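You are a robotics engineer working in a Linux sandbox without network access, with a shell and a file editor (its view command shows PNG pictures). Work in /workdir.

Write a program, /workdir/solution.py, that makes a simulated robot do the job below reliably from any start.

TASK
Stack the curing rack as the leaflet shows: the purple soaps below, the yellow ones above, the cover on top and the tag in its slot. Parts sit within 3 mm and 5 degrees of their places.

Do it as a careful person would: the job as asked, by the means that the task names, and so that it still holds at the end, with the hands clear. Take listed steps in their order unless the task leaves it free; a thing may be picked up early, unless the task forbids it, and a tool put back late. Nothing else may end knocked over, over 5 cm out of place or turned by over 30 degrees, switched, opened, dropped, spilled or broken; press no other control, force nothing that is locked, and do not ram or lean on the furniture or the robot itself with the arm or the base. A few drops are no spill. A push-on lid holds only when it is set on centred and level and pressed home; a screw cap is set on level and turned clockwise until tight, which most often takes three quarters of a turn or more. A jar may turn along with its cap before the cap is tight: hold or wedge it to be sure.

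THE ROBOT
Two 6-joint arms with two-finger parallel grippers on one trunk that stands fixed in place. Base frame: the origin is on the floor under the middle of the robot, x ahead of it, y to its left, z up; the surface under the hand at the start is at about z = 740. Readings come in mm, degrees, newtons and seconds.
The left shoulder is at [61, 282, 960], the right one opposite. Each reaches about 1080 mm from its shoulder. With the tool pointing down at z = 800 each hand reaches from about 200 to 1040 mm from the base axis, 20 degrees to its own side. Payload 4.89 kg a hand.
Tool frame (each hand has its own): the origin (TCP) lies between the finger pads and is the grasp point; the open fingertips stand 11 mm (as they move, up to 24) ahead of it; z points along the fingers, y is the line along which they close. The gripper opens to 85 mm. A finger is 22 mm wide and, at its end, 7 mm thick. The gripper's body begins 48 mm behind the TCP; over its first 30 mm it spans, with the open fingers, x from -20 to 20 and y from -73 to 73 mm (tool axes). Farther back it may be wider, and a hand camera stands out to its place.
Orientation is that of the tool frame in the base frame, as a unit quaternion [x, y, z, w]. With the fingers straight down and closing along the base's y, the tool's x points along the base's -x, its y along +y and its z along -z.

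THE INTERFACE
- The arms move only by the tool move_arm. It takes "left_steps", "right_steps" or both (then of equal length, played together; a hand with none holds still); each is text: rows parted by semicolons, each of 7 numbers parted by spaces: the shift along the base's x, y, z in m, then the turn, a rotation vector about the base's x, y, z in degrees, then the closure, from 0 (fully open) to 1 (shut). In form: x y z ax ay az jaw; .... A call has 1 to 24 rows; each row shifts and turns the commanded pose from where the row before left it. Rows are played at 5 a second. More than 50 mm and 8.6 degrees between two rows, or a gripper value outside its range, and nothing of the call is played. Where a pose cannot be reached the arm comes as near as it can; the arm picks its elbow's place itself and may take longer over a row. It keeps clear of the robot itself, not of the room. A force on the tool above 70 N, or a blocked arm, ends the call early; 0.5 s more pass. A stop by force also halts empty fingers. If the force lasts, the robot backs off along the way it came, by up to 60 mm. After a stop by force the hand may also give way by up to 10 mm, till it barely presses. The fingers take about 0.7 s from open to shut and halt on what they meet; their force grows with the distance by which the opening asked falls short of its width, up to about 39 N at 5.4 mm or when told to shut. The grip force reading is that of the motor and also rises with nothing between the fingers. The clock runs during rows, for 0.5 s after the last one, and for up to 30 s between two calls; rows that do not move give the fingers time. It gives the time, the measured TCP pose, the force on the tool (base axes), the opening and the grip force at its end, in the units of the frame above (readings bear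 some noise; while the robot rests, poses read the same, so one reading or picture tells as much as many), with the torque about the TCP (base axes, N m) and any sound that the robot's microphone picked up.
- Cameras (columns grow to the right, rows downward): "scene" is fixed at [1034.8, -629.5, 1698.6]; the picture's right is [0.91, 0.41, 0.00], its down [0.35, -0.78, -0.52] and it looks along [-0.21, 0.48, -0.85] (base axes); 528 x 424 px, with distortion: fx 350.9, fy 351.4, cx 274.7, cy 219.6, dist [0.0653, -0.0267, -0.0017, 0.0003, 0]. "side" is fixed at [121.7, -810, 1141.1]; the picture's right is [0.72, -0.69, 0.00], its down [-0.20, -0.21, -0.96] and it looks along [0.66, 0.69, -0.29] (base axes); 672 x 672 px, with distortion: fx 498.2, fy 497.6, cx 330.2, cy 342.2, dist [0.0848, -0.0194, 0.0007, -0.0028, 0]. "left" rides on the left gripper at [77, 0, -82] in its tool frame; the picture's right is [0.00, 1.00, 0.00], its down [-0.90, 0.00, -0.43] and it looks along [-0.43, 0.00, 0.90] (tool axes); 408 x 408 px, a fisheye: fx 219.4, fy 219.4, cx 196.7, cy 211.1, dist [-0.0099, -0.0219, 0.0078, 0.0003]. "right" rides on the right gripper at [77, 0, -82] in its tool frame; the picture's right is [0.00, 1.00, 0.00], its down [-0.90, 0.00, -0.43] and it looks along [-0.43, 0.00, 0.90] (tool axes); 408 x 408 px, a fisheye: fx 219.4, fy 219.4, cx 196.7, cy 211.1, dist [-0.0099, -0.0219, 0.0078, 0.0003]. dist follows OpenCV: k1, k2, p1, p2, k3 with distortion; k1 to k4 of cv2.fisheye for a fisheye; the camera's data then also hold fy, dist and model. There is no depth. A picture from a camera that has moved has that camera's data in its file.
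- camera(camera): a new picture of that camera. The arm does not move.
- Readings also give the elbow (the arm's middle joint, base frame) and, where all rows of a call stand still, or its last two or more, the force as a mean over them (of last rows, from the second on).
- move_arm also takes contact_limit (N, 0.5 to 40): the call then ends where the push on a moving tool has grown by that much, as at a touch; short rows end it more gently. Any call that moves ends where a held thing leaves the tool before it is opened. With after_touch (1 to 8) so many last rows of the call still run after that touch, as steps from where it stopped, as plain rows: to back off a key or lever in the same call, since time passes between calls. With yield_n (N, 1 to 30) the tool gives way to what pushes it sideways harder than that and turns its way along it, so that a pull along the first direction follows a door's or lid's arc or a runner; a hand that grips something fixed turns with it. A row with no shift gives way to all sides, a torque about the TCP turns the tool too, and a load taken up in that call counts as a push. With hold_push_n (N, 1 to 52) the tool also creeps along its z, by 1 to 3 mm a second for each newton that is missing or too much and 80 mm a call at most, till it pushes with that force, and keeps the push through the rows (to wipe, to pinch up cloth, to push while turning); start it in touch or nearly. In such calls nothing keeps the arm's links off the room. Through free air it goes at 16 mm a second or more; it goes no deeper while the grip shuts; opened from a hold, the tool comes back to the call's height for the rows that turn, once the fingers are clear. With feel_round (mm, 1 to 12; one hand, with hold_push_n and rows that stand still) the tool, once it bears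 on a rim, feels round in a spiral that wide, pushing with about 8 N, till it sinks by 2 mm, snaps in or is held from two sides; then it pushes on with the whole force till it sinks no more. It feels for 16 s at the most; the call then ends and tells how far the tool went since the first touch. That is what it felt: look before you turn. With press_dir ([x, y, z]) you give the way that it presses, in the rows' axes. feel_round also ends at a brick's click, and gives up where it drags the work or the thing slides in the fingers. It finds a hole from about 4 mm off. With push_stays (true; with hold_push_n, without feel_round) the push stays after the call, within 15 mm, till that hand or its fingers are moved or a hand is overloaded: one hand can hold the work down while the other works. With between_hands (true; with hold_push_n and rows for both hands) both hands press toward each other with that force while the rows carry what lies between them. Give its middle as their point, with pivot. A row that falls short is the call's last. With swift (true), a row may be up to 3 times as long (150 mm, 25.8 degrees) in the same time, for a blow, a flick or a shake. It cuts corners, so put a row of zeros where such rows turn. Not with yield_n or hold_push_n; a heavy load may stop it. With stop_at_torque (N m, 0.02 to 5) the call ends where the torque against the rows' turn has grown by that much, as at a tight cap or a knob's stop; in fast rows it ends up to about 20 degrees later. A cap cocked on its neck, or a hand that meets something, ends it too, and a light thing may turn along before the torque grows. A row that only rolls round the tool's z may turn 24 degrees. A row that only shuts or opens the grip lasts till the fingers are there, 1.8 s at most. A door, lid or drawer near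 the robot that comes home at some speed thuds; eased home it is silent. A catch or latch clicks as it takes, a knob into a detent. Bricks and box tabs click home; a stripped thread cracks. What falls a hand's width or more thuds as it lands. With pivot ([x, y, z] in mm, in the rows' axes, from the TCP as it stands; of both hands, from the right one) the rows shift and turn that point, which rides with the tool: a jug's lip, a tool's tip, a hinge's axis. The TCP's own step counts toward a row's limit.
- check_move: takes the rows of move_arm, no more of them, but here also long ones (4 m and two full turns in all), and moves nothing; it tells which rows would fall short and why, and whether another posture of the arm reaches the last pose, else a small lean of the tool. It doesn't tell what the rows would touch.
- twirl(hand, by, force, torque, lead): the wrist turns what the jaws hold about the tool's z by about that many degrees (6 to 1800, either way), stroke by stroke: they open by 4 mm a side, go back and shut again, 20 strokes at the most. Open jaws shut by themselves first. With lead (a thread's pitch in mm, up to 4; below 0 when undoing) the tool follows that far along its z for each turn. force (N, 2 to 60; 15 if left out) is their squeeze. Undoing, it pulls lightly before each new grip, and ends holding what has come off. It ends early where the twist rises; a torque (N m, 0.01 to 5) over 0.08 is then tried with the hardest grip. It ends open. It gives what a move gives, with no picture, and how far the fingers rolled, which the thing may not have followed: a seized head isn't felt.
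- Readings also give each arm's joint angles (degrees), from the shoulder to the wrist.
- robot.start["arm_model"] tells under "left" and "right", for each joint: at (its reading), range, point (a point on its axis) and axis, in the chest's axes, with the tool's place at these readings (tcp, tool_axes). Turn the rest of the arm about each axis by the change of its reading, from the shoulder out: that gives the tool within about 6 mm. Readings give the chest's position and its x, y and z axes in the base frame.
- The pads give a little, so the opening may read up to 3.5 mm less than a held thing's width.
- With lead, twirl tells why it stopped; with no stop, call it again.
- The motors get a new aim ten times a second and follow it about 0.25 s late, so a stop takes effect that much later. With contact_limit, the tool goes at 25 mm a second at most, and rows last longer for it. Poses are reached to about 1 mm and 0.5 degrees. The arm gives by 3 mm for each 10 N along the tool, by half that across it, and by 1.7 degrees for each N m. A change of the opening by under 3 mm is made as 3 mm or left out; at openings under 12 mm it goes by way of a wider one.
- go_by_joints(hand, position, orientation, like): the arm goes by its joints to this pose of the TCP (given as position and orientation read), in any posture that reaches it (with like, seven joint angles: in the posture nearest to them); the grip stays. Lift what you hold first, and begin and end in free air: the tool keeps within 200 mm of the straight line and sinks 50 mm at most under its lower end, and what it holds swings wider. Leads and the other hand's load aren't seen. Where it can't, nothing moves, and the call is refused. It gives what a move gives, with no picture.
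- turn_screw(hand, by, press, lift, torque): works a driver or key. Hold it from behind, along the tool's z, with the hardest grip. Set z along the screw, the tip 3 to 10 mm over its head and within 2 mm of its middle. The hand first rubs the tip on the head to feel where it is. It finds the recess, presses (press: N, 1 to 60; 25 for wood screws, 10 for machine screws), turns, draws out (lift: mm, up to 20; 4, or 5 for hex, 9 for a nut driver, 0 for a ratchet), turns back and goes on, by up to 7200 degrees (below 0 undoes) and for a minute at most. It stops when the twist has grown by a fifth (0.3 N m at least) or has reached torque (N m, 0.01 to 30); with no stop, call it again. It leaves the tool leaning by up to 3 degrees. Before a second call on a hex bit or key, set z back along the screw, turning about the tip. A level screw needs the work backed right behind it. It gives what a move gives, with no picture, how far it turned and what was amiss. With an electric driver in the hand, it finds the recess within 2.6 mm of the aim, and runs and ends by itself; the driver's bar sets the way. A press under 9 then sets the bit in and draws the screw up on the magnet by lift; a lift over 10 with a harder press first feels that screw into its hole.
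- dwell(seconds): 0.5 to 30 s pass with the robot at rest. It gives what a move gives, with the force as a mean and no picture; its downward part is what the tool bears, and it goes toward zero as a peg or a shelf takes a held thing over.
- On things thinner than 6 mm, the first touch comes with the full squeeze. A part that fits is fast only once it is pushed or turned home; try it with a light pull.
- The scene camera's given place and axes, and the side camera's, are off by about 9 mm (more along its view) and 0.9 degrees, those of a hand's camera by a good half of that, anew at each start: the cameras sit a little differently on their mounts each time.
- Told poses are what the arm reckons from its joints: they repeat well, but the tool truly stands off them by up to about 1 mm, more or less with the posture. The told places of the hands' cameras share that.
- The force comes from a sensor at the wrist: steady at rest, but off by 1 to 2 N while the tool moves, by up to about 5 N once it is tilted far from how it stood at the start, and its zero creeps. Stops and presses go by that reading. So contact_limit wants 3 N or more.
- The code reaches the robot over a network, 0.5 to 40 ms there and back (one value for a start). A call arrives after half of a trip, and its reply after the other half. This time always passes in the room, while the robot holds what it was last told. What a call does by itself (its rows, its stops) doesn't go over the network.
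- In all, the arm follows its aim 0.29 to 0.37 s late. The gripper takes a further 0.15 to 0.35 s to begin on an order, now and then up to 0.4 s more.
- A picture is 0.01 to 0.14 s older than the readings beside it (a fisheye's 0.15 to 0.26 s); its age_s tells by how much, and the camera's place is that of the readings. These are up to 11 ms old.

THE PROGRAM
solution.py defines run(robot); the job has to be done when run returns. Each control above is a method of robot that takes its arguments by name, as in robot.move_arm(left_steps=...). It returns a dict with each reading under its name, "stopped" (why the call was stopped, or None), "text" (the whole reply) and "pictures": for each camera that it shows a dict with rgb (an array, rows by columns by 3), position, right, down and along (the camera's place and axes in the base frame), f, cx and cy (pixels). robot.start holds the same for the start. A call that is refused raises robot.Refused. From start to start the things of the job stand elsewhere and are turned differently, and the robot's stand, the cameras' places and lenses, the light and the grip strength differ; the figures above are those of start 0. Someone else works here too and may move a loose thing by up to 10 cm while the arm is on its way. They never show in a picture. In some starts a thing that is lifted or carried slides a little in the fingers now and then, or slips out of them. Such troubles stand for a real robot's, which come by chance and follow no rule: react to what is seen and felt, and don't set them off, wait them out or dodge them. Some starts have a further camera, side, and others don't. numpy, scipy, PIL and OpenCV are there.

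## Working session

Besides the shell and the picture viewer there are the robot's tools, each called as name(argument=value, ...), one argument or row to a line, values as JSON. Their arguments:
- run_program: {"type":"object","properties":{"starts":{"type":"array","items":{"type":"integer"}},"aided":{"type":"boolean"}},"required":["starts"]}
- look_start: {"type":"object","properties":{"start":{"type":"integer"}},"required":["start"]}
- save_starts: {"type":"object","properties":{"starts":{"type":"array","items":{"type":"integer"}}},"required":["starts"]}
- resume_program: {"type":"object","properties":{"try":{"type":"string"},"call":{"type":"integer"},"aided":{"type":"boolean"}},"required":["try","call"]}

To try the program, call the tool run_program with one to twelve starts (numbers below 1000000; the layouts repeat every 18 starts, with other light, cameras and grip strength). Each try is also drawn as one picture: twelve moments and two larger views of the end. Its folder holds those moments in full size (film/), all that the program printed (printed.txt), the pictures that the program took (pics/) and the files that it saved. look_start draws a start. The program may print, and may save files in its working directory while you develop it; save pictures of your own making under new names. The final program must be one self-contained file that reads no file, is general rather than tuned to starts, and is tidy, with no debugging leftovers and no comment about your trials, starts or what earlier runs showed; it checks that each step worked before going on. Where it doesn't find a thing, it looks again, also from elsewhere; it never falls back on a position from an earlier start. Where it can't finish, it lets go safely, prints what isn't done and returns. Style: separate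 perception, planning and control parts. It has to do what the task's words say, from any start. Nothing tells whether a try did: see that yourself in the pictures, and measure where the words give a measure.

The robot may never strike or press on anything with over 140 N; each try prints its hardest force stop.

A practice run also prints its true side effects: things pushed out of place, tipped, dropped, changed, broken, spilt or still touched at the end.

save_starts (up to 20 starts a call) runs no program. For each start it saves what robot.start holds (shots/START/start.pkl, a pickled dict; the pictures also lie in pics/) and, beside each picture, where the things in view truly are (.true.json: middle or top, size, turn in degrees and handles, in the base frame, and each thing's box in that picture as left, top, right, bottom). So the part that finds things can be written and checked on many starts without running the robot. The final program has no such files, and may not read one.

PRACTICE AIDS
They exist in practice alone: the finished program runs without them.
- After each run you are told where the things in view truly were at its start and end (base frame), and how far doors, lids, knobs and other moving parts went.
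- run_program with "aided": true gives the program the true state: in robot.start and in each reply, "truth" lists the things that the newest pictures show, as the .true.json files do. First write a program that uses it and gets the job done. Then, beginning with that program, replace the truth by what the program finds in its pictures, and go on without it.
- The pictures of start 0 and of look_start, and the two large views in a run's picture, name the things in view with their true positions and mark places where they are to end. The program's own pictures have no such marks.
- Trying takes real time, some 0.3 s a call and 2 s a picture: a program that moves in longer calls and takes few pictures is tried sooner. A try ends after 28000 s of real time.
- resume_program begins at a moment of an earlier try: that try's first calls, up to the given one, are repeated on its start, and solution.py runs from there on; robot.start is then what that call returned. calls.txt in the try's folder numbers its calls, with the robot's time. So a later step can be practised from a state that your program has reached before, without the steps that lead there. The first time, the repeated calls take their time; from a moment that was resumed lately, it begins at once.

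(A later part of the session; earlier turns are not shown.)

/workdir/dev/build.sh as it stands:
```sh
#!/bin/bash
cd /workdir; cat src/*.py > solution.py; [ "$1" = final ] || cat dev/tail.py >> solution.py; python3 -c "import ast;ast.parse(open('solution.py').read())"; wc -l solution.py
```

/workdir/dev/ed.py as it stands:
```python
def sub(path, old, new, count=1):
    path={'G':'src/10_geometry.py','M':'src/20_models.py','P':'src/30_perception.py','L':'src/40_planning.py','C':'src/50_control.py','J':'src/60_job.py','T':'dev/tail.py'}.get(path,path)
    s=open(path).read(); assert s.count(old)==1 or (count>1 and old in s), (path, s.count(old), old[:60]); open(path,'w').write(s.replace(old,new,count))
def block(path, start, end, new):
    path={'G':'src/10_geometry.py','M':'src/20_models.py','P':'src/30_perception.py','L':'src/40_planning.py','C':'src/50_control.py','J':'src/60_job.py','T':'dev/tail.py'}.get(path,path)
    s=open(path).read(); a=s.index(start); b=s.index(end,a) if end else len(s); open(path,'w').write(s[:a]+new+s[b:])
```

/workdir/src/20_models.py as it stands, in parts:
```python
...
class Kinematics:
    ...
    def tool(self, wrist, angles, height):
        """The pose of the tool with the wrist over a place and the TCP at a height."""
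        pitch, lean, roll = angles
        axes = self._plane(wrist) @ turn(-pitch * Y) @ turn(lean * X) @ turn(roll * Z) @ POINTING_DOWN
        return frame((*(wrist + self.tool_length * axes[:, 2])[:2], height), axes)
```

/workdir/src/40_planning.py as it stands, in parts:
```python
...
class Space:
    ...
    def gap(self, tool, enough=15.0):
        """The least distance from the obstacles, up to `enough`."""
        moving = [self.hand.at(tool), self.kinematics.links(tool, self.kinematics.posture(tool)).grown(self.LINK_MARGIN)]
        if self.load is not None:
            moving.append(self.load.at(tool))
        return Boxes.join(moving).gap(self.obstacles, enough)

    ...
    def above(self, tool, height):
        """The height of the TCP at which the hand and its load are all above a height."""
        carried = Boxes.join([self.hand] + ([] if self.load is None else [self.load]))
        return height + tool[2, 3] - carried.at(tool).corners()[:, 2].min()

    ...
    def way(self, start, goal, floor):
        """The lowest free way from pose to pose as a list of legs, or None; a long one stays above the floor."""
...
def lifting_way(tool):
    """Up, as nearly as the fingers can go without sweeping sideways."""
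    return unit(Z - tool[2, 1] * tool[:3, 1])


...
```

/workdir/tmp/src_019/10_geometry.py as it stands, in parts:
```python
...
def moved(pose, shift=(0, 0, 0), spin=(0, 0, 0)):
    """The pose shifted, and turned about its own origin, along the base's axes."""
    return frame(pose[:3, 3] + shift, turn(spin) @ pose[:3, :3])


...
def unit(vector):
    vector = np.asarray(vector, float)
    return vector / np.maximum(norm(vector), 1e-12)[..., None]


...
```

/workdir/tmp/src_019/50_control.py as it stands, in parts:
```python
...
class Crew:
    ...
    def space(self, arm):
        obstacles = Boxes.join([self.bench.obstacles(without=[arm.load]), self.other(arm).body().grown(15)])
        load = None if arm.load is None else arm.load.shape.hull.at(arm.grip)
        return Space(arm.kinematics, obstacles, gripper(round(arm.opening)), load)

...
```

```bash
cd /workdir && cat src/40_planning.py
```

```text
# ======================================================================================
# Planning: viewpoints, ways, grasps and the moves that bring a part to its place
# ======================================================================================

class Space:
    """The room that one arm has among the obstacles, with what it carries (in the tool frame)."""

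    LINK_MARGIN = 12.0

    def __init__(self, kinematics, obstacles, hand, load=None):
        self.kinematics, self.obstacles, self.hand, self.load = kinematics, obstacles, hand, load

    def gap(self, tool, enough=15.0):
        """The least distance from the obstacles, up to `enough`."""
        moving = [self.hand.at(tool), self.kinematics.links(tool, self.kinematics.posture(tool)).grown(self.LINK_MARGIN)]
        if self.load is not None:
            moving.append(self.load.at(tool))
        return Boxes.join(moving).gap(self.obstacles, enough)

    def raised(self, tool, height):
        """The pose at no less than a height, drawn in towards the shoulder as far as its reach demands."""
        pose = moved(tool, max(0.0, height - tool[2, 3]) * Z)
        wrist, angles, ease, _ = self.kinematics.posture(pose)
        least = min(6.0, self.kinematics.posture(tool).ease) - 1e-6
        inward = unit((self.kinematics.shoulder - wrist) * (1, 1, 0))
        for distance in range(0, 300, 10):
            pose = self.kinematics.tool(wrist + distance * inward, angles, pose[2, 3])
            if self.kinematics.posture(pose).ease >= least:
                break
        return pose

    def leg(self, start, end):
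        """Poses from one to another, with the wrist on a straight line and its angles changing evenly."""
        a, b = self.kinematics.posture(start), self.kinematics.posture(end)
        travel = max(norm(b.wrist - a.wrist), norm(end[:3, 3] - start[:3, 3]))
        count = int(np.ceil(max(travel / 20, np.abs(b.angles - a.angles).sum() / 4) - 0.01))
        return [self.kinematics.tool(a.wrist + s * (b.wrist - a.wrist), a.angles + s * (b.angles - a.angles),
                                     start[2, 3] + s * (end[2, 3] - start[2, 3]))
                for s in np.linspace(0, 1, count + 1)[1:]]

    def above(self, tool, height):
        """The height of the TCP at which the hand and its load are all above a height."""
        carried = Boxes.join([self.hand] + ([] if self.load is None else [self.load]))
        return height + tool[2, 3] - carried.at(tool).corners()[:, 2].min()

    def hover(self, tool, height):
        """A pose over another, with the hand and its load above a height and well clear of all things."""
        poses = [self.raised(tool, self.above(tool, height) + rise) for rise in range(0, 150, 10)]
        return next((pose for pose in poses if self.gap(pose) >= 15), poses[0])

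    def way(self, start, goal, floor):
        """The lowest free way from pose to pose as a list of legs, or None; a long one stays above the floor."""
        at_start, at_goal = self.gap(start), self.gap(goal)
        low = min(start[2, 3], goal[2, 3])
        if norm((goal - start)[:2, 3]) > 80:
            low = max(low, self.above(start, floor), self.above(goal, floor))
        for wanted, rise in itertools.product((15.0, 6.0), range(0, 330, 30)):
            corners = [start, self.raised(start, low + rise), self.raised(goal, low + rise), goal]
            legs = [self.leg(a, b) for a, b in zip(corners, corners[1:])]
            needed = np.minimum(wanted, (at_start, wanted, at_goal)) - 0.5
            if all(self.kinematics.posture(pose).ease > -3 and self.gap(pose) >= least
                   for n in (1, 0, 2) for pose, least in zip(legs[n], itertools.repeat(needed[n]))):
                return [leg for leg in legs if leg]
        return None

    def effort(self, start, goal):
        a, b = self.kinematics.posture(start), self.kinematics.posture(goal)
        return norm(b.wrist - a.wrist) / 400 + np.abs(b.angles - a.angles).sum() / 150


def looking(eye, target, twist):
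    """The pose of a tool whose camera, from a place, has a target in the clear above the fingers."""
    pointing = unit(target - eye)
    closing = unit(cross(pointing, turn(twist * Z) @ -X))
    axes = tool_axes(closing, pointing)
    return frame(eye - axes @ CAMERA_ON_TOOL[:3, 3], axes)


def viewpoint(space, now, eye, target, twists=range(-180, 180, 30), stray=200):
    """A free pose from which to look at a target, with the camera as near to a place as can be."""
    inward = unit((space.kinematics.shoulder - eye) * (1, 1, 0))
    for drawn_in, lifted in sorted(itertools.product(range(0, stray + 1, 40), (0, 50, 100)), key=sum):
        poses = [looking(eye + drawn_in * inward + lifted * Z, target, twist) for twist in twists]
        for pose in sorted(poses, key=lambda p: space.effort(now, p)):
            if space.kinematics.posture(pose).ease > 8 and space.gap(pose, 30) >= 30:
                return pose
    return None


def parking(space, target):
    """Poses, drawn back from the bench, in which an idle arm can wait: the farthest from a target first."""
    kinematics = space.kinematics
    poses = [kinematics.tool(kinematics.shoulder + turn(angle * Z) @ (reach, kinematics.offset, 0), (0, 0, 0), 1030)
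             for angle in range(-20, 21, 10) for reach in (400, 480)]
    return sorted((pose for pose in poses if space.gap(pose, 60) >= 60), key=lambda p: -norm(p[:3, 3] - target))


Grasp = namedtuple("Grasp", "pose width cost")
MAKESHIFT = 3.0  # the cost of a grasp that is only good for fetching a part nearer


def grasps_round(shape, closing, width, spots, tilts, depths, cost=0.0):
    """Grasps that close along one axis of a part, tilted about it, with the fingertips so deep past a spot."""
    down = -Z if closing[2] == 0 else -Y
    for (rank, spot), tilt, (shallow, depth), side in itertools.product(
            enumerate(spots), tilts, enumerate(depths), (1, -1)):
        pointing = turn(tilt * closing) @ down
        pose = frame(spot + (depth - fingertip(width)) * pointing, tool_axes(side * closing, pointing))
        if Boxes.join([fingers(round(width + 8))[2:], PALM, HAND_CAMERA]).at(pose).gap(shape.hull, 3) > 2:
            yield Grasp(pose, width, cost + 0.35 * rank + 0.25 * shallow)


def distinct(shape, grasps):
    """The grasps without those that a symmetry of the part turns into one another."""
    kept = []
    for grasp in sorted(grasps, key=lambda g: g.cost):
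        twins = np.array([alike @ grasp.pose for alike in shape.alike])
        if all(np.abs(twins - other.pose).max((1, 2)).min() > 0.01 for other in kept):
            kept.append(grasp)
    return kept


@functools.lru_cache(maxsize=None)
def grasps_of(shape):
    tilts, origin = range(-45, 46, 15), np.zeros(3)
    if shape in SOAPS:
        quarter = (0, 15, 25, 35, 45, 55, 65, 75, 90)
        families = [(Y, 26.0, [origin], quarter, (0, -8)),
                    (X, 80.0, [origin, 12 * Z], quarter, (7, 0, -6), 0.4),
                    (Z, 58.0, [origin, 18 * X, -18 * X], quarter[:6], (7, 0, -6), 0.4)]
    elif shape is POST:
        families = [(Y, 20.0, [22 * Z, 6 * Z], (0, 15, 30, 45, 55, 70, 90), (14, 6, 0))]
    elif shape is TAG:
        families = [(X, 2.0, [2 * Z], tilts, (0, -5))]
    elif shape is TRAY:
        families = [(X, 25.5, [38.75 * X + 10 * Z], tilts, (6, 3, 0, -3)),
                    (Y, 24.0, [118 * Y + 12 * Z], tilts, (6, 3, 0), MAKESHIFT)]
    else:
        families = [(X, 18.0, [36 * Z], tilts, (6, 3, 0, -3)), (Y, 79.0, [36 * Z], tilts, (6, 3, 0), 0.6)]
    grasps = itertools.chain(*(grasps_round(shape, *family) for family in families))
    return distinct(shape, [grasp for grasp in grasps
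                            if fingers(round(grasp.width + 8))[:2].at(grasp.pose).gap(shape.hull, 3) > 2])


def clear_opening(grasp, play):
    """The opening at which the fingers pass a part with so much play a side."""
    return min(FULL_OPENING, max(grasp.width + 2 * play, 14.0))


def lifting_way(tool):
    """Up, as nearly as the fingers can go without sweeping sideways."""
    return unit(Z - tool[2, 1] * tool[:3, 1])


def clear_of(part, tool, margin):
    """The pose from which a tool comes down on a part: its fingertips so far above the part's top."""
    up = lifting_way(tool)
    rise = (part.hull().corners() @ up).max() - (fingers(0)[:2].at(tool).corners() @ up).min()
    return moved(tool, (rise + margin) * up)


def probes(shape, pose):
    """Rounds of sideways offsets to try in turn till a part goes in at a pose."""
    if shape is TAG:
        rings = [[side * 1.1 * n * pose[:3, 1] for n in steps for side in (1, -1)] for steps in ((1, 2, 3), (4, 5, 6, 7))]
    else:
        rings = [[radius * turn(stride * n * Z) @ X for n in range(count)]
                 for radius, stride, count in ((1.0, 144, 5), (2.0, 135, 8))]
    return [[np.zeros(3), *ring] for ring in ([], *rings)]


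Hold = namedtuple("Hold", "hand grasp tool opening cost pose")
Pair = namedtuple("Pair", "cost pick place")
Move = namedtuple("Move", "part pick place seat")


class Planner:
    """Chooses hands and grasps. A hold is a grasp of one hand on a part that rests in some pose."""

    LEAST_GAP = 1.5
    HOVER = 35.0

    def __init__(self, bench, kinematics, failed=()):
        self.bench, self.kinematics, self.failed = bench, kinematics, failed

    def holds(self, part, pose, plays):
        """For each hand and grasp, the best free hold on a part in a pose; `plays`: wanted beside the pads."""
        obstacles = self.bench.obstacles(without=[part], berth=15.0)
        turns = part.shape.alike
        if part.shape is POST:
            turns = [alike @ frame(rotation=turn(angle * Z)) for alike in turns for angle in range(0, 360, 15)]
        best = {}
        for number, grasp in enumerate(grasps_of(part.shape)):
            tools = [tool for tool in (pose @ alike @ grasp.pose for alike in turns)
                     if tool[2, 2] < -0.35 and abs(tool[2, 1]) < 0.45]
            for hand, kinematics in self.kinematics.items():
                found = None
                for strain, tool in sorted(((self._strain(kinematics, t), t) for t in tools), key=lambda x: x[0]):
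                    if strain == np.inf or (found and found.cost <= strain):
                        break
                    for rank, play in enumerate(plays):
                        opening = clear_opening(grasp, play)
                        space = Space(kinematics, obstacles, gripper(round(grasp.width), round(opening)))
                        gap = space.gap(tool, 6.0)
                        cost = strain + 0.5 * rank + 0.12 * (6.0 - gap)
                        if gap >= self.LEAST_GAP:
                            if not found or cost < found.cost:
                                found = Hold(hand, grasp, tool, opening, cost, pose)
                            break
                if found:
                    best[hand, number] = found
        return best

    def _strain(self, kinematics, tool):
        """What a pose and the hover above it ask of an arm; infinite where it can't take them."""
        posture = kinematics.posture(tool)
        if posture.ease < 2:
            return np.inf
        ease = min(posture.ease, kinematics.posture(moved(tool, self.HOVER * Z)).ease)
        if ease < 0:
            return np.inf
        tilt = np.degrees(np.arccos(np.clip(-tool[2, 2], -1, 1)))
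        return (tilt / 50) ** 2 + max(0.0, 14 - ease) / 7 + abs(posture.angles[2]) / 400

    def picks(self, part):
        """The holds on a part where it rests; those like the ones that have failed cost more."""
        def penalty(hold):
            alike = [old for old in self.failed if old.hand == hold.hand and norm((old.pose - hold.pose)[:3, 3]) < 10]
            return sum(1.0 if old.grasp is hold.grasp else 0.3 for old in alike)

        return {key: hold._replace(cost=hold.cost + penalty(hold))
                for key, hold in self.holds(part, part.pose, (7.0, 4.0)).items()}

    def places(self, part, pose):
        """The holds with which a part can be seated in a pose."""
        return {key: hold for key, hold in self.holds(part, pose, (4.0,)).items() if hold.grasp.cost < MAKESHIFT}

    @staticmethod
    def pair(picks, places):
        """The cheapest pick and place with the same hand and grasp."""
        pairs = [Pair(picks[key].cost + places[key].cost + picks[key].grasp.cost, picks[key], places[key])
                 for key in sorted(picks.keys() & places.keys())]
        return min(pairs, key=lambda pair: pair.cost, default=Pair(np.inf, None, None))

    def next_move(self, seats):
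        """The next move towards filling one of the seats, or None. What lies on a deck is taken first."""
        parts = self.bench.loose(seats[0].shape)
        for part in self.bench.clutter():
            move = self._fill([part], seats) if part in parts else None
            move = move or self._set_aside(part)
            if move:
                return move
        return (self._fill(parts, seats) or self._unblock(parts, seats)) if parts else None

    def _fill(self, parts, seats):
        """The best move of one of the parts straight into a seat, else to a stop on the way there."""
        picks = {part: self.picks(part) for part in parts}
        places = {seat: self.places(parts[0], self.bench.place_of(seat)) for seat in seats}
        moves = []
        for part, seat in itertools.product(parts, seats):
            cost, pick, place = self.pair(picks[part], places[seat])
            distance = norm(part.position - self.bench.place_of(seat)[:3, 3])
            moves += [(cost + distance / 500, Move(part, pick, place, seat))] if pick else []
        if moves:
            return min(moves, key=lambda move: move[0])[1]
        takeable = sorted((part for part in parts if picks[part]), key=lambda part: -len(picks[part]))
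        places = [holds for holds in places.values() if holds]
        return next(filter(None, (self._regrasp(part, picks[part], places) for part in takeable if places)), None)

    def _regrasp(self, part, picks, places):
        """A move that sets a part down where it can be taken as a seat needs, at once or after one more stop."""
        reached, onward = [], []
        for number, poses in enumerate(self.resting_places(part)):
            for there in (self.holds(part, pose, (7.0,)) for pose in poses):
                first, last = self.pair(picks, there), min(self.pair(there, holds).cost for holds in places)
                reached += [(first, there, last)] if first.pick else []
                onward += [(there, last)] if last < np.inf else []
            routes = [(first.cost + last, first) for first, _, last in reached]
            if number >= 2:
                routes += [(first.cost + self.pair(here, there).cost + last + 3, first)
                           for (first, here, _), (there, last) in itertools.product(reached, onward)]
            cost, first = min(routes, key=lambda route: route[0], default=(np.inf, None))
            if cost < (6 if number < 2 else np.inf):
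                return Move(part, first.pick, first.place, None)
        return None

    def _set_aside(self, part, avoided=()):
        """A move of a part to an open place, far from the avoided ones."""
        picks = self.picks(part)
        for poses in self.resting_places(part, avoided) if picks else []:
            best = min((self.pair(picks, self.holds(part, pose, (7.0,))) for pose in poses), key=lambda p: p.cost)
            if best.pick:
                return Move(part, best.pick, best.place, None)
        return None

    def _unblock(self, parts, seats):
        """A move that takes away the loose thing which keeps the hands most from the parts and the seats."""
        def options(without):
            bench = copy.copy(self.bench)
            bench.parts = [part for part in bench.parts if part is not without]
            planner = Planner(bench, self.kinematics)
            return (sum(len(planner.picks(part)) for part in parts[:2]),
                    sum(len(planner.places(parts[0], bench.place_of(seat))) for seat in seats[:2]))

        wanted = parts + [Part(seat.shape, self.bench.place_of(seat)) for seat in seats]
        hulls, now = Boxes.join(part.hull() for part in wanted), np.add(options(None), 1)
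        gains = {other: np.prod(np.add(options(other), 1) / now)
                 for other in self.bench.loose() if other.hull().gap(hulls, 120) < 120}
        blockers = sorted((other for other in gains if gains[other] > 1), key=lambda other: -gains[other])
        return next(filter(None, (self._set_aside(other, wanted) for other in blockers)), None)

    def resting_places(self, part, avoided=()):
        """Groups of poses in which a part could be set down: empty holders, then open spots; the handiest first."""
        bench, mat = self.bench, self.bench.mat.pose
        others = Boxes.join([bench.obstacles(without=[part])[2:],
                             *(other.hull().grown(70) for other in avoided if other is not part)])
        for stand in bench.stands:
            if stand.shape is HOLDERS.get(part.shape) and all(
                    norm(other.position - stand.position) > (110 if other in avoided else 15) for other in bench.parts):
                yield [stand.pose]
        stances = {TAG: [], POST: POST.stances[1:]}.get(part.shape, part.shape.stances[:2])
        half = min(0.4 * norm(part.shape.size[:2]), 70)
        spots = []
        for x, y in itertools.product(range(-140, 141, 35), range(-560, 561, 35)):
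            spot = mat @ frame((x, y, 0 if abs(y) < MAT_HALF[1] else -MAT_THICKNESS))
            room = Boxes.spanning([span(half, half, (1, 60))]).at(spot).gap(others, 50)
            way = norm(spot[:3, 3] - bench.base.position) + norm(spot[:3, 3] - part.position) / 2
            spots += [(way - 6 * room, spot)] if room > 12 else []
        taken = []
        for _, spot in sorted(spots, key=lambda entry: entry[0]):
            if len(taken) < 12 and all(norm(spot[:3, 3] - other) > 65 for other in taken):
                poses = [spot @ frame(rotation=turn(yaw * Z)) @ stance
                         for stance in stances for yaw in range(0, 180, 30)]
                poses = [pose for pose in poses if self._rests(part.shape.hull.at(pose), others)]
                if poses:
                    taken.append(spot[:3, 3])
                    yield poses

    def _rests(self, hull, others):
        """Whether a hull lies firmly on the mat or wholly beside one of its ends, and clear of other things."""
        corners = apply(inverse(self.bench.mat.pose), hull.corners())[:, :2]
        core = 0.6 * corners + 0.4 * corners.mean(0)
        firm = (np.abs(core) < MAT_HALF).all() or (np.abs(np.abs(corners) - (0, 525)) < (190, 85)).all()
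        return firm and hull.gap(others, 12) >= 12
```

```bash
cd /workdir && cat src/50_control.py src/60_job.py
```

```text
# ======================================================================================
# Control: one arm's motions and pictures
# ======================================================================================

class Arm:
    """Moves one hand, keeps track of its commanded pose and takes its pictures."""

    MOST_ROWS = 24

    def __init__(self, robot, hand):
        self.robot, self.hand, self.readings = robot, hand, robot.start
        chest = frame(robot.start["chest position"], np.array(robot.start["chest axes"], float).T)
        self.kinematics = Kinematics(robot.start["arm_model"][hand], chest)
        self.mount = Mount()
        self.aim = self.tool
        self.closure = float(np.clip(1 - self.opening / FULL_OPENING, 0, 1))
        self.load, self.grip = None, None

    def reading(self, name):
        return np.array(self.readings[f"{self.hand}_{name}"], float)

    @property
    def tool(self):
        return frame(self.reading("position"), Rotation.from_quat(self.reading("orientation")).as_matrix())

    @property
    def opening(self):
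        return float(self.reading("grip_width"))

    @property
    def shut(self):
        """Whether the fingers have closed on nothing."""
        return self.opening < 0.8

    def body(self):
        """Boxes round the arm and its hand as they stand."""
        tool = self.tool
        return Boxes.join([self.kinematics.links(tool, self.kinematics.posture(tool)),
                           gripper(round(self.opening)).at(tool)])

    def carry(self, part):
        """From now on the part goes with the hand, as it lies in it now."""
        self.load, self.grip = part, None if part is None else inverse(self.tool) @ part.pose

    def play(self, poses, **options):
        """Plays a row for each pose, more for a long step. Returns why the robot stopped early, or None."""
        steps = []
        for last, pose in zip([self.aim] + poses, poses):
            shift, spin = difference(last, pose)
            count = 1 + int(max(norm(shift) / 48, norm(spin) / 8.4))
            steps += [(shift / count, spin / count)] * count
        for first in range(0, len(steps), self.MOST_ROWS):
            rows, aim = [], self.aim
            for shift, spin in steps[first:first + self.MOST_ROWS]:
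                rows.append(" ".join(f"{value:.6f}" for value in (*shift / 1000, *spin, self.closure)))
                aim = moved(aim, shift, spin)
            try:
                self.readings = self.robot.move_arm(**{f"{self.hand}_steps": ";".join(rows)}, **options)
            except self.robot.Refused as refusal:
                raise Trouble(f"a move of the {self.hand} arm was refused: {refusal}")
            shift, spin = difference(aim, self.tool)
            stopped = self.readings["stopped"] or ("it fell short" if norm(shift) > 8 or norm(spin) > 4 else None)
            self.aim = self.tool if stopped else aim
            if self.load is not None:
                self.load.pose = self.tool @ self.grip
                if self.shut:
                    raise Trouble(f"the {self.load.shape.name} slipped out of the fingers")
            if stopped:
                return stopped
        return None

    def follow(self, legs):
        """Travels along legs of closely spaced poses, easing in and out of each."""
        poses, last = [], self.aim
        for leg in legs:
            marks = [last] + leg
            count = int(np.ceil(len(leg) * (0.85 if self.load is None else 1.2))) + 1
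            for share in np.linspace(0, 1, count + 1)[1:]:
                along = len(leg) * (1 - np.cos(np.pi * share)) / 2
                n = min(int(along), len(leg) - 1)
                poses.append(between(marks[n], marks[n + 1], along - n))
            last = leg[-1]
            poses.append(last)
        return self.play(poses + [last] * 2)

    def slide(self, goal, step=12.0, limit=None):
        """Goes straight to a pose, so many mm a row; with a limit it stops at a touch of that force."""
        shift, spin = difference(self.aim, goal)
        count = max(1, int(np.ceil(max(norm(shift) / step, norm(spin) / 3))))
        poses = [between(self.aim, goal, share) for share in np.linspace(0, 1, count + 1)[1:]]
        return self.play(poses + [goal] * 2, **({} if limit is None else {"contact_limit": limit}))

    def trim(self, goal):
        """Takes out what the arm has fallen short of a pose."""
        shift, spin = difference(self.tool, goal)
        if norm(shift) > 0.35 or norm(spin) > 0.25:
            self.play([moved(self.aim, shift, spin)] * 3)

    def set_opening(self, opening):
        self.closure = float(np.clip((FULL_OPENING - opening) / 85.6, 0, 1)) if opening > 0 else 1.0
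        self.play([self.aim] * 5)

    def holding_at(self, pose, shift=(0, 0, 0)):
        """The pose of the tool that brings its load to a pose, or to a shift from there."""
        return moved(pose, shift) @ inverse(self.grip)

    def view(self):
        picture = self.robot.camera(camera=self.hand)["pictures"][self.hand]
        return View(picture, self.mount, self.tool, self.opening)


class Crew:
    """Gets the two arms about among the things on the bench."""

    def __init__(self, arms, bench):
        self.arms, self.bench = arms, bench

    def other(self, arm):
        return next(other for other in self.arms.values() if other is not arm)

    def nearer(self, point):
        return min(self.arms.values(), key=lambda arm: norm((arm.kinematics.shoulder - point)[:2]))

    def space(self, arm):
        obstacles = Boxes.join([self.bench.obstacles(without=[arm.load]), self.other(arm).body().grown(15)])
        load = None if arm.load is None else arm.load.shape.hull.at(arm.grip)
        return Space(arm.kinematics, obstacles, gripper(round(arm.opening)), load)

    def way(self, arm, goal):
        return self.space(arm).way(arm.aim, goal, self.bench.safe_height())

    def travel(self, arm, goal, legs=None):
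        legs = legs or self.way(arm, goal)
        if legs is None:
            raise Trouble(f"the {arm.hand} arm has no free way")
        stopped = arm.follow(legs) if legs else None
        if stopped:
            raise Trouble(f"the {arm.hand} arm was stopped on its way: {stopped}")

    @staticmethod
    def slide(arm, goal, **options):
        stopped = arm.slide(goal, **options)
        if stopped:
            raise Trouble(f"the {arm.hand} hand was stopped: {stopped}")

    def withdraw(self, arm):
        """Lifts a hand out from between the things."""
        space, up = self.space(arm), lifting_way(arm.aim)
        least = space.above(arm.aim, self.bench.safe_height() + 20) - arm.aim[2, 3]
        rises = (rise for rise in range(0, 150, 10) if rise >= least and space.gap(moved(arm.aim, rise * up)) >= 15)
        rise = next(rises, 100)
        if rise:
            arm.slide(moved(arm.aim, rise * up), step=8)

    def park(self, arm):
        poses = parking(self.space(arm), self.bench.mat.position)
        if poses and norm(poses[0][:3, 3] - arm.aim[:3, 3]) > 100:
            self.travel(arm, poses[0])

    def look(self, arm, eye, target, **options):
        """A view of a target from about a place, or None where the arm has no such viewpoint."""
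        pose = viewpoint(self.space(arm), arm.aim, eye, target, **options)
        legs = None if pose is None else self.way(arm, pose)
        if legs is None:
            return None
        self.travel(arm, pose, legs)
        return arm.view()


# ======================================================================================
# Control: looking round, taking and placing, and the job as a whole
# ======================================================================================

def locate_mat(robot, arms):
    """The mat's pose from the first pictures, else from new ones with the hands tilted this way and that."""
    pictures = robot.start["pictures"]
    views = [View(picture, arms[name].mount, arms[name].tool) if name in HANDS else View(picture, Mount())
             for name, picture in pictures.items()]
    for spin in (25 * X, -25 * X, -25 * Y, 25 * Y):
        pose = find_mat(views)
        if pose is not None:
            return pose
        for arm in arms.values():
            home = arm.aim
            arm.slide(moved(home, spin=spin))
            views.append(arm.view())
            arm.slide(home)
    return find_mat(views)


class Lookout:
    """Takes the pictures that keep the belief about the bench true."""

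    def __init__(self, crew):
        self.crew, self.bench = crew, crew.bench
        self.rounds = itertools.count()
        self.doubted = []

    def survey(self):
        """Views of the whole bench; each time they are taken from other places than the time before."""
        crew, mat, views = self.crew, self.bench.mat.pose, []
        height = max([290] + [part.top - mat[2, 3] + 170 for part in self.bench.parts])
        ys, rows = [((400, 240, 80, -80, -240, -400), ((-230, -90), (40, 60))),
                    ((460, 320, 160, 10, -160, -320, -480), ((-130, -130), (110, 160)))][next(self.rounds) % 2]
        stations = [((x, y, height), (aim, 0.95 * y, 0)) for n, y in enumerate(ys) for x, aim in rows[::(-1) ** n]]
        for arm in crew.arms.values():
            mine = [(apply(mat, eye), apply(mat, target)) for eye, target in stations
                    if crew.nearer(apply(mat, (0, eye[1], 0))) is arm]
            if mine:
                crew.park(crew.other(arm))
            views += filter(None, (crew.look(arm, eye, target) for eye, target in mine))
        return views

    def calibrate(self, arm, base, views):
        """Looks at the base with the hand turned this way and that, to learn how its camera sits."""
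        self.crew.park(self.crew.other(arm))
        more = []
        for twist in (-120, -75, -30, 15, 60, 105):
            eye = base.position + turn(twist * Z) @ (-70 if twist % 2 else -20, 0, 230)
            more += filter(None, [self.crew.look(arm, eye, base.position, twists=(twist, twist - 20, twist + 20))])
        own = nearest_views(base, more + [view for view in views if view.mount is arm.mount], 10)
        arm.mount.calibrated = len(own) > 4 and calibrate(arm.mount, Part(BASE, base.pose), own) > 0.6
        return more

    def get_acquainted(self):
        """Calibrates the hands' cameras and finds the kit; it looks again while anything is lacking."""
        bench = self.bench
        for _ in range(3):
            views = self.survey()
            used = [arm for arm in self.crew.arms.values() if any(view.mount is arm.mount for view in views)]
            raw = [arm for arm in used if not arm.mount.calibrated]
            if raw:
                bench.parts, bench.stands = [], []
                for pose in proposals(BASE, volume_over(bench, views))[:1]:
                    for arm in raw:
                        views += self.calibrate(arm, Part(BASE, pose), views)
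                follow_mat(bench, views)
            take_stock(bench, views)
            if not bench.lacking() and all(arm.mount.calibrated for arm in used):
                return

    def look_round(self):
        """Finds everything anew; it looks a second time, from elsewhere, if anything is lacking."""
        for _ in range(2):
            take_stock(self.bench, self.survey())
            if not self.bench.lacking():
                return

    def check_part(self, part, view, spread):
        seen = sight(part, [view], self.bench.things(), spread)
        if not seen.convincing:
            raise Trouble(f"the {part.shape.name} is not where it was")
        self.bench.shift(part, seen.pose)

    def check_rack(self, deck, view):
        """Measures where the rack stands, if the view shows enough of its top deck."""
        if len(visible_edges(deck, view, self.bench.things())[0]) > 90:
            self.check_part(deck, view, (2.5, 2.5, 0.5, 0.05, 0.05, 1))

    def check_surroundings(self, view, without):
        """Makes sure that no loose thing near the hand has been moved."""
        for part in self.bench.loose():
            near = norm((part.position - view.tool[:3, 3])[:2]) < 220
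            if near and part not in self.doubted + [without] and gone(part, [view], self.bench.things()):
                self.doubted.append(part)
                raise Trouble(f"a {part.shape.name} nearby has been moved")

    def check_load(self, arm, view):
        """Measures how the part lies in the hand. The tag shows only its edge there, and is left to the touch."""
        part = arm.load
        if part.shape is not TAG:
            seen = sight_in_hand(part, view, self.bench.things())
            if seen.colour < 0.2:
                raise Trouble(f"the {part.shape.name} can't be made out in the hand")
            part.pose = seen.pose
            arm.carry(part)

    def check_seated(self, part, arm):
        """Makes sure that a part which has been let go sits where it should."""
        view = arm.view()
        seen = sight(part, [view], self.bench.things(), (2, 2, 2, 2, 2, 2))
        if seen.convincing and astray(part, seen.pose):
            part.pose = seen.pose
            raise Trouble(f"the {part.shape.name} sits off its place")
        if not seen.convincing and seen.colour < 0.5:
            raise Trouble(f"the {part.shape.name} did not stay in its place")

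    def review(self, seats):
        """Looks at the rack from both sides of its front, and makes sure that these seats are still filled."""
        crew, base, views = self.crew, self.bench.base, []
        arm, top = crew.nearer(base.position), self.bench.top_deck().top - base.position[2]
        crew.park(crew.other(arm))
        for side in (1, -1):
            eye, target = apply(base.pose, [(-170, 110 * side, top / 2 + 190), (0, 20 * side, top / 2 + 20)])
            views += filter(None, [crew.look(arm, eye, target)])
        follow_rack(self.bench, views)
        for seat in review_seats(self.bench, views, seats):
            raise Trouble(f"the seat of {seat.name} is not filled as it should be")


class Job:
    """Takes the parts and sets them in their places, and recovers from what goes wrong."""

    TOUCH = 6.0
    PATIENCE = 6

    def __init__(self, arms, bench):
        self.arms, self.bench = arms, bench
        self.crew = Crew(arms, bench)
        self.lookout = Lookout(self.crew)
        self.origin, self.tried, self.reviewed = None, [], False

    def approach(self, arm, part, hold):
        """Brings the open hand over a part. False where it lies too far from the plan for that hold."""
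        crew, planned = self.crew, part.pose
        if arm.opening < FULL_OPENING - 3:
            arm.set_opening(FULL_OPENING)
        crew.travel(arm, crew.space(arm).hover(hold.tool, max(part.top + 45, self.bench.safe_height())))
        view = arm.view()
        self.lookout.check_part(part, view, (4, 4, 0.5, 0.3, 0.3, 5))
        self.lookout.check_surroundings(view, part)
        if max(misfit(part, planned)) > 4:
            return False
        if hold.opening < arm.opening - 3:
            arm.set_opening(hold.opening)
        crew.travel(arm, clear_of(part, part.pose @ inverse(planned) @ hold.tool, 8))
        self.lookout.check_part(part, arm.view(), (2, 2, 0.5, 0.3, 0.3, 2))
        return max(misfit(part, planned)) <= 5

    def grasp(self, arm, part, hold):
        """Goes down over a part, shuts the fingers, which centre it between them, and lifts it."""
        nominal = inverse(hold.tool) @ hold.pose
        self.crew.slide(arm, part.pose @ inverse(nominal), step=4, limit=self.TOUCH + 2)
        shift, spin = difference(nominal, inverse(arm.tool) @ part.pose)
        arm.set_opening(0)
        width = arm.opening
        if arm.shut or not -3.5 < width - hold.grasp.width < 2.5:
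            arm.set_opening(hold.opening)
            raise Trouble(f"the fingers closed to {width} mm on the {part.shape.name}")
        arm.load, arm.grip = part, moved(nominal, shift * (1, 0, 1), spin * (0, 1, 0))
        self.origin = hold._replace(pose=arm.tool @ arm.grip)
        self.crew.slide(arm, moved(arm.aim, 30 * lifting_way(arm.aim)), step=5)

    @staticmethod
    def leeway(part):
        """How high over its place a part may seem to stop, having slid unseen in the fingers, and yet be in."""
        return 9.0 if part.shape is TAG else 5.0

    def lower(self, arm, pose, depth, offsets):
        """Lowers the load till it touches, at each offset from a pose in turn. True once it has gone in."""
        for offset in offsets:
            above = arm.holding_at(pose, offset + (depth + 3) * Z)
            self.crew.slide(arm, above, step=3, limit=self.TOUCH + 2)
            arm.trim(above)
            arm.slide(moved(arm.aim, -(depth + 6) * Z), step=1.5, limit=self.TOUCH)
            height = arm.load.position[2] - pose[2, 3]
            if height < self.leeway(arm.load):
                return True
            self.crew.slide(arm, moved(arm.aim, (depth + 3 - height) * Z), step=3)
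        return False

    def release(self, arm, pose, opening):
        part = arm.load
        arm.carry(None)
        arm.set_opening(opening)
        part.pose = pose
        self.crew.slide(arm, clear_of(part, arm.aim, 20), step=6)

    def seat(self, arm, seat, facing, opening):
        """Brings the load over its seat, lines it up by sight and feels it in."""
        crew, lookout, part, deck = self.crew, self.lookout, arm.load, self.bench.deck_of(seat)

        def place():
            return self.bench.place_of(seat) @ facing

        def look(first=False):
            view = arm.view()
            lookout.check_load(arm, view)
            if first or part.shape is not COVER:
                lookout.check_rack(deck, view)

        aside = -150 * self.bench.base.pose[:3, 0] if part.shape in DECKS else np.zeros(3)
        rack_top = max(member.top for member in self.bench.rack())
        crew.travel(arm, crew.space(arm).hover(arm.holding_at(place(), aside), rack_top + 20))
        look(first=True)
        crew.travel(arm, arm.holding_at(place(), (seat.depth + 18) * Z))
        for offsets in probes(part.shape, place()):
            crew.slide(arm, arm.holding_at(place(), (seat.depth + 6) * Z), step=4, limit=self.TOUCH + 2)
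            look()
            if self.lower(arm, place(), seat.depth, offsets):
                break
        else:
            raise Trouble(f"the {part.shape.name} does not go in")
        self.release(arm, place(), opening)
        lookout.check_seated(part, arm)
        self.bench.seated[seat] = part

    def set_down(self, arm, pose, opening):
        """Sets the load down on the bench, or back into its holder, and lets go when it bears on something."""
        part = arm.load
        holder = any(norm(stand.position - pose[:3, 3]) < 10 for stand in self.bench.stands)
        depth = HOLDER_DEPTH if holder else 0.0
        self.crew.travel(arm, arm.holding_at(pose, (depth + 30) * Z))
        with contextlib.suppress(Trouble):
            self.lookout.check_load(arm, arm.view())
            for offsets in probes(part.shape, pose)[1:] if holder else []:
                if self.lower(arm, pose, depth, offsets):
                    break
        if arm.load.position[2] - pose[2, 3] >= self.leeway(part):
            arm.slide(arm.holding_at(pose, 12 * Z), step=4, limit=self.TOUCH)
            arm.slide(arm.holding_at(pose, -12 * Z), step=1.5, limit=self.TOUCH)
        self.release(arm, pose, opening)

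    def step(self):
        """Makes one move towards filling the seats that are next."""
        seats = self.bench.waiting()
        if seats[0].shape in DECKS and not self.reviewed:
            self.lookout.review(self.bench.open_seats())
            self.reviewed = True
        usable = {hand: arm.kinematics for hand, arm in self.arms.items() if arm.mount.calibrated}
        move = Planner(self.bench, usable, self.tried).next_move(seats) if self.bench.base else None
        if move is None:
            raise Trouble(f"no {seats[0].shape.name} can be brought to its place")
        arm = self.arms[move.pick.hand]
        self.crew.park(self.crew.other(arm))
        self.tried.append(move.pick)
        if self.approach(arm, move.part, move.pick):
            self.grasp(arm, move.part, move.pick)
            facing = inverse(move.place.pose) @ move.place.tool @ inverse(move.pick.tool) @ move.pick.pose
            if move.seat:
                self.seat(arm, move.seat, facing, move.place.opening)
            else:
                self.set_down(arm, move.place.pose @ facing, move.place.opening)
        self.tried.pop()

    def free_hands(self):
        """Puts back what a hand still holds, and lifts the hands clear."""
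        for arm in self.arms.values():
            if arm.load is not None and not arm.shut:
                with contextlib.suppress(Trouble):
                    self.crew.withdraw(arm)
                    self.set_down(arm, self.origin.pose, self.origin.opening)
            if arm.load is not None and not arm.shut:
                with contextlib.suppress(Trouble):
                    arm.slide(moved(arm.aim, (BENCH_HEIGHT - arm.aim[2, 3]) * Z), step=3, limit=self.TOUCH)
                    self.release(arm, arm.load.pose, self.origin.opening)
            if arm.load is not None:
                self.bench.forget(arm.load)
                arm.carry(None)
            self.crew.withdraw(arm)
            if arm.opening < FULL_OPENING - 3:
                arm.set_opening(FULL_OPENING)

    def work(self):
        """Fills seat after seat, till all are filled or too many moves in a row have brought no progress."""
        prepare, most, futile = self.lookout.get_acquainted, 0, 0
        while self.bench.waiting() and futile < self.PATIENCE:
            try:
                if prepare:
                    prepare()
                    prepare = None
                self.step()
                if not self.bench.waiting():
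                    self.lookout.review(STEPS[0] + STEPS[-1])
                futile += 0.25
            except Trouble as trouble:
                print(f"Trouble: {trouble}.")
                futile += 1
                self.free_hands()
                prepare, self.reviewed = prepare or self.lookout.look_round, False
            if len(self.bench.seated) > most:
                most, futile = len(self.bench.seated), 0
                self.lookout.doubted, self.tried, self.reviewed = [], [], False


def run(robot):
    arms = {hand: Arm(robot, hand) for hand in HANDS}
    empty = [seat for seats in STEPS for seat in seats]
    try:
        mat = locate_mat(robot, arms)
        if mat is None:
            raise Trouble("the mat with the kit is not in sight")
        job = Job(arms, Bench(mat))
        try:
            job.work()
        finally:
            empty = [seat for seat in empty if seat not in job.bench.seated]
        for arm in arms.values():
            job.crew.park(arm)
    except Trouble as trouble:
        print(f"Trouble: {trouble}.")
    print("Not done: " + ", ".join(seat.name for seat in empty) + "." if empty else "The rack is stacked.")
```

```bash
cd /workdir && cat dev/plan_rand.py dev/plan_all.py dev/t20.py dev/ed.py dev/brief.sh; nproc
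```

```text
# random moves of one or two loose things, then the whole plan
exec(open('dev/plan_all.py').read().split("if __name__")[0])
runs=['020_start37','020_start23','019_start22','019_start29','020_start24','020_start39','020_start18','020_start20']
for seed in range(int(sys.argv[1]),int(sys.argv[2])):
    rng=np.random.default_rng(seed); run=runs[seed%len(runs)]; b,K=first(run); what=[]
    for shapes in (SOAPS,SOAPS,DECKS):
        for _ in range(200):
            c=[p for p in b.parts if p.shape in shapes]; p=c[rng.integers(len(c))]
            d=turn(rng.uniform(0,360)*Z)@X*rng.uniform(30,100); pose=moved(p.pose,d,rng.uniform(-25,25)*Z)
            l=apply(inverse(b.mat.pose),pose[:3,3])
            if abs(l[0])>150 or abs(l[1])>410: continue
            if p.shape in DECKS and norm(pose[:2,3])>(900 if p.shape is BASE else 1040): continue
            if p.shape.hull.at(pose).gap(b.obstacles(without=[p])[2:],10)>4: p.pose=pose; what.append(p.shape.name[:4]+str(d[:2].round())); break
    print(seed,run,*what,end=' '); whole(b,K,False)
exec(open('dev/env.py').read())
tilt=lambda T: round(np.degrees(np.arccos(min(1,-T[2,2]))))
def ways(b,K,m):
    """checks the travel legs of a move"""
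    k=K[m.pick.hand]; part=m.part; bad=[]
    sp=Space(k,b.obstacles(),gripper(85)); park=parking(sp,b.mat.position)[0]
    hov=sp.hover(m.pick.tool,max(part.top+45,b.safe_height()))
    if sp.way(park,hov,b.safe_height()) is None: bad.append('hover')
    sp=Space(k,b.obstacles(),gripper(round(m.pick.opening)))
    if sp.way(hov,clear_of(part,m.pick.tool,8),b.safe_height()) is None: bad.append('low')
    grip=inverse(m.pick.tool)@part.pose; sp=Space(k,b.obstacles(without=[part]),gripper(round(m.pick.grasp.width)),part.shape.hull.at(grip))
    up=moved(m.pick.tool,30*lifting_way(m.pick.tool))
    if m.seat:
        aside=-150*b.base.pose[:3,0] if part.shape in DECKS else 0*Z
        h2=sp.hover(moved(m.place.tool,aside),max(p.top for p in b.rack())+20)
        if sp.way(up,h2,b.safe_height()) is None: bad.append('carry')
        if sp.way(h2,moved(m.place.tool,(m.seat.depth+18)*Z),b.safe_height()) is None: bad.append('descend')
    elif sp.way(up,moved(m.place.tool,30*Z),b.safe_height()) is None: bad.append('stage')
    return bad
def whole(b,K,verbose=True):
    out=[]; t=time.time(); ok=False
    for _ in range(45):
        w=b.waiting()
        if not w: ok=True; break
        m=Planner(b,K).next_move(w)
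        if m is None: out.append('NONE '+w[0].name); break
        bad=ways(b,K,m); bend=lambda T: K[m.pick.hand].posture(T).ease
        s=f"{m.part.shape.name[:3]}{'' if m.seat else '>'} {m.pick.hand[0]}{m.pick.grasp.width:.0f} {tilt(m.pick.tool)}/{tilt(m.place.tool)}"+(f' e{min(bend(m.pick.tool),bend(m.place.tool)):.0f}' if min(bend(m.pick.tool),bend(m.place.tool))<6 else '')+(f' BAD{bad}' if bad else '')
        if verbose or bad or m.part.shape in DECKS or m.part.shape is not w[0].shape: out.append(s)
        m.part.pose=m.place.tool@inverse(m.pick.tool)@m.part.pose
        if m.seat: b.seated[m.seat]=m.part
    print('ok' if ok else 'FAIL',_,f'{time.time()-t:.0f}s',' | '.join(out),flush=True)
def first(run):
    n=int(run.split('start')[1]); K=kin(n)
    return load_bench(sorted(glob.glob(f'runs/{run}/p[0-9]*.pkl'))[0]), ({'left':K['left']} if n%18==2 else K)
if __name__=='__main__':
    for run in sys.argv[1:]:
        print(run,end=' '); whole(*first(run))
exec(open('dev/plan_rand.py').read().replace("whole(b,K,False)","pass"))
_w=Space.way
def way(self,start,goal,floor):
    r=_w(self,start,goal,floor)
    if r is None:
        k=self.kinematics
        for n,T in (('start',start),('goal',goal)):
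            for rise in (0,30,90,200):
                U=self.raised(T,T[2,3]+rise); gs=[Space(k,self.obstacles[i:i+1],self.hand,self.load).gap(U,20) for i in range(len(self.obstacles.half))]
                print(' ',n,rise,U[:3,3].round(),U[:3,2],k.posture(U).angles.round(),round(k.posture(U).ease),round(min(gs),1),np.argmin(gs),self.obstacles.middle[np.argmin(gs)].round())
    return r
Space.way=way
whole(b,K,False)
def sub(path, old, new, count=1):
    path={'G':'src/10_geometry.py','M':'src/20_models.py','P':'src/30_perception.py','L':'src/40_planning.py','C':'src/50_control.py','J':'src/60_job.py','T':'dev/tail.py'}.get(path,path)
    s=open(path).read(); assert s.count(old)==1 or (count>1 and old in s), (path, s.count(old), old[:60]); open(path,'w').write(s.replace(old,new,count))
def block(path, start, end, new):
    path={'G':'src/10_geometry.py','M':'src/20_models.py','P':'src/30_perception.py','L':'src/40_planning.py','C':'src/50_control.py','J':'src/60_job.py','T':'dev/tail.py'}.get(path,path)
    s=open(path).read(); a=s.index(start); b=s.index(end,a) if end else len(s); open(path,'w').write(s[:a]+new+s[b:])
#!/bin/bash
# brief log: moves, slides, failed lowers, troubles
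for r in "$@"; do echo "== $r"; grep -E "^(move|!!!|stock|calib|end|   (lost|new|shifted|stop|sound))|SLID|False|gone\?" runs/$r/log.txt | sed -E 's/ +/ /g; s/\[ /[/g; s/ cpu[0-9]+//' | cut -c1-150; done
2
```

```bash
cd /workdir && (python3 dev/t20.py 17 18 > tmp/o17.txt 2>&1 &  python3 dev/t20.py 23 24 > tmp/o23.txt 2>&1; wait; cat tmp/o17.txt tmp/o23.txt | cut -c1-250)
```

```text
17 020_start23 yell[42.  2.] purp[-49.  -5.] base[-35.  -4.]   start 0 [ 819. -268.  804.] [-0.41  0.11 -0.91] [-24.   6. -13.] 14 -0.7 10 [ 821. -187.  865.]
  start 30 [ 819. -268.  834.] [-0.41  0.11 -0.91] [-24.   6. -13.] 13 -1.7 10 [ 821. -187.  865.]
  start 90 [ 819. -268.  894.] [-0.41  0.11 -0.91] [-24.   6. -13.] 10 20 0 [859.  -3. 744.]
  start 200 [ 790. -272. 1004.] [-0.41  0.11 -0.91] [-24.   6. -13.] 8 20 0 [859.  -3. 744.]
  goal 0 [ 826. -289.  804.] [-0.    0.42 -0.91] [ -4.  25. -81.] 33 13.9 23 [ 729. -324.  795.]
  goal 30 [ 826. -289.  834.] [-0.    0.42 -0.91] [ -4.  25. -81.] 33 20 0 [859.  -3. 744.]
  goal 90 [ 826. -289.  894.] [-0.    0.42 -0.91] [ -4.  25. -81.] 31 20 0 [859.  -3. 744.]
  goal 200 [ 826. -289. 1004.] [-0.    0.42 -0.91] [ -4.  25. -81.] 26 20 0 [859.  -3. 744.]
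ok 23 61s tra l26 15/15 | yel> r80 25/25 BAD['stage'] | cov r79 15/15
23 020_start20 purp[-25. -30.] yell[-51. -74.] base[35. 55.]   start 0 [322. 573. 856.] [-0.43 -0.25 -0.87] [-29.   9. -16.] 16 20.0 51 [318. 571. 754.]
  start 30 [322. 573. 886.] [-0.43 -0.25 -0.87] [-29.   9. -16.] 18 20 0 [592. 480. 744.]
  start 90 [322. 573. 946.] [-0.43 -0.25 -0.87] [-29.   9. -16.] 23 20 0 [592. 480. 744.]
  start 200 [ 322.  573. 1056.] [-0.43 -0.25 -0.87] [-29.   9. -16.] 26 20 0 [592. 480. 744.]
  goal 0 [ 748.  511. 1055.] [-0.44 -0.23 -0.87] [-30.  -4.   6.] 8 -33.1 3 [ 979.  864. 1384.]
  goal 30 [ 738.  509. 1085.] [-0.44 -0.23 -0.87] [-30.  -4.   6.] 7 -34.5 3 [ 979.  864. 1384.]
  goal 90 [ 699.  501. 1145.] [-0.44 -0.23 -0.87] [-30.  -4.   6.] 8 -17.6 3 [ 979.  864. 1384.]
  goal 200 [ 612.  482. 1255.] [-0.44 -0.24 -0.87] [-30.  -4.   6.] 8 20 0 [592. 480. 744.]
  start 0 [ 748.  511. 1055.] [-0.44 -0.23 -0.87] [-30.  -4.   6.] 8 -33.1 3 [ 979.  864. 1384.]
  start 30 [ 738.  509. 1085.] [-0.44 -0.23 -0.87] [-30.  -4.   6.] 7 -34.5 3 [ 979.  864. 1384.]
  start 90 [ 699.  501. 1145.] [-0.44 -0.23 -0.87] [-30.  -4.   6.] 8 -17.6 3 [ 979.  864. 1384.]
  start 200 [ 612.  482. 1255.] [-0.44 -0.24 -0.87] [-30.  -4.   6.] 8 20 0 [592. 480. 744.]
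  goal 0 [757. 513. 972.] [-0.45 -0.23 -0.87] [-30.  -4.   6.] 15 18.0 12 [723. 465. 865.]
  goal 30 [ 757.  513. 1002.] [-0.45 -0.23 -0.87] [-30.  -4.   6.] 12 7.1 3 [ 979.  864. 1384.]
  goal 90 [ 748.  511. 1062.] [-0.44 -0.23 -0.87] [-30.  -4.   6.] 7 -35.4 3 [ 979.  864. 1384.]
  goal 200 [ 680.  497. 1172.] [-0.44 -0.24 -0.87] [-30.  -4.   6.] 8 -1.0 3 [ 979.  864. 1384.]
ok 22 29s tra l26 0/0 | pos l20 30/30 BAD['carry', 'descend'] | cov l18 0/0
```

```bash
cd /workdir && python3 - <<'E'
exec(open('dev/ed.py').read())
sub('L','''    def raised(self, tool, height):''','''    def shaft_gap(self, tool, enough):
        """The least gap at a pose and on the straight way up from it."""
        least = enough
        for rise in (0, 30, 60):
            least = least if least < 0 else self.gap(moved(tool, rise * lifting_way(tool)), least)
        return least

    def inward(self, point):
        return unit((self.kinematics.shoulder - point) * (1, 1, 0))

    def raised(self, tool, height):''')
sub('L','''        inward = unit((self.kinematics.shoulder - wrist) * (1, 1, 0))
        for distance in range(0, 300, 10):
            pose = self.kinematics.tool(wrist + distance * inward, angles, pose[2, 3])''','''        for distance in range(0, 300, 10):
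            pose = self.kinematics.tool(wrist + distance * self.inward(wrist), angles, pose[2, 3])''')
block('L','''        """A pose over another, with the hand''','''    def way(''','''        """A pose over another, or a little short of it, with the hand and its load above a height and in the clear."""
        lowest = self.above(tool, height)
        poses = (self.raised(moved(tool, back * self.inward(tool[:3, 3])), lowest + rise)
                 for back in (0, 50, 100) for rise in range(0, 150, 10))
        return next((pose for pose in poses if self.gap(pose) >= 15), self.raised(tool, lowest))

''')
sub('L','''    inward = unit((space.kinematics.shoulder - eye) * (1, 1, 0))
''','')
sub('L','eye + drawn_in * inward + lifted * Z','eye + drawn_in * space.inward(eye) + lifted * Z')
sub('L','gap = space.gap(tool, 6.0)','gap = space.shaft_gap(tool, 6.0)')
E
dev/build.sh; (python3 dev/plan_rand.py 17 18 > tmp/o17.txt 2>&1 &  python3 dev/plan_rand.py 23 24 > tmp/o23.txt 2>&1; wait; cat tmp/o17.txt tmp/o23.txt | cut -c1-250)
```

```text
2053 solution.py
17 020_start23 yell[42.  2.] purp[-49.  -5.] base[-35.  -4.] ok 23 78s tra l26 15/15 | cov r79 15/15
23 020_start20 purp[-25. -30.] yell[-51. -74.] base[35. 55.] ok 22 42s tra l26 0/0 | cov l18 0/0
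```

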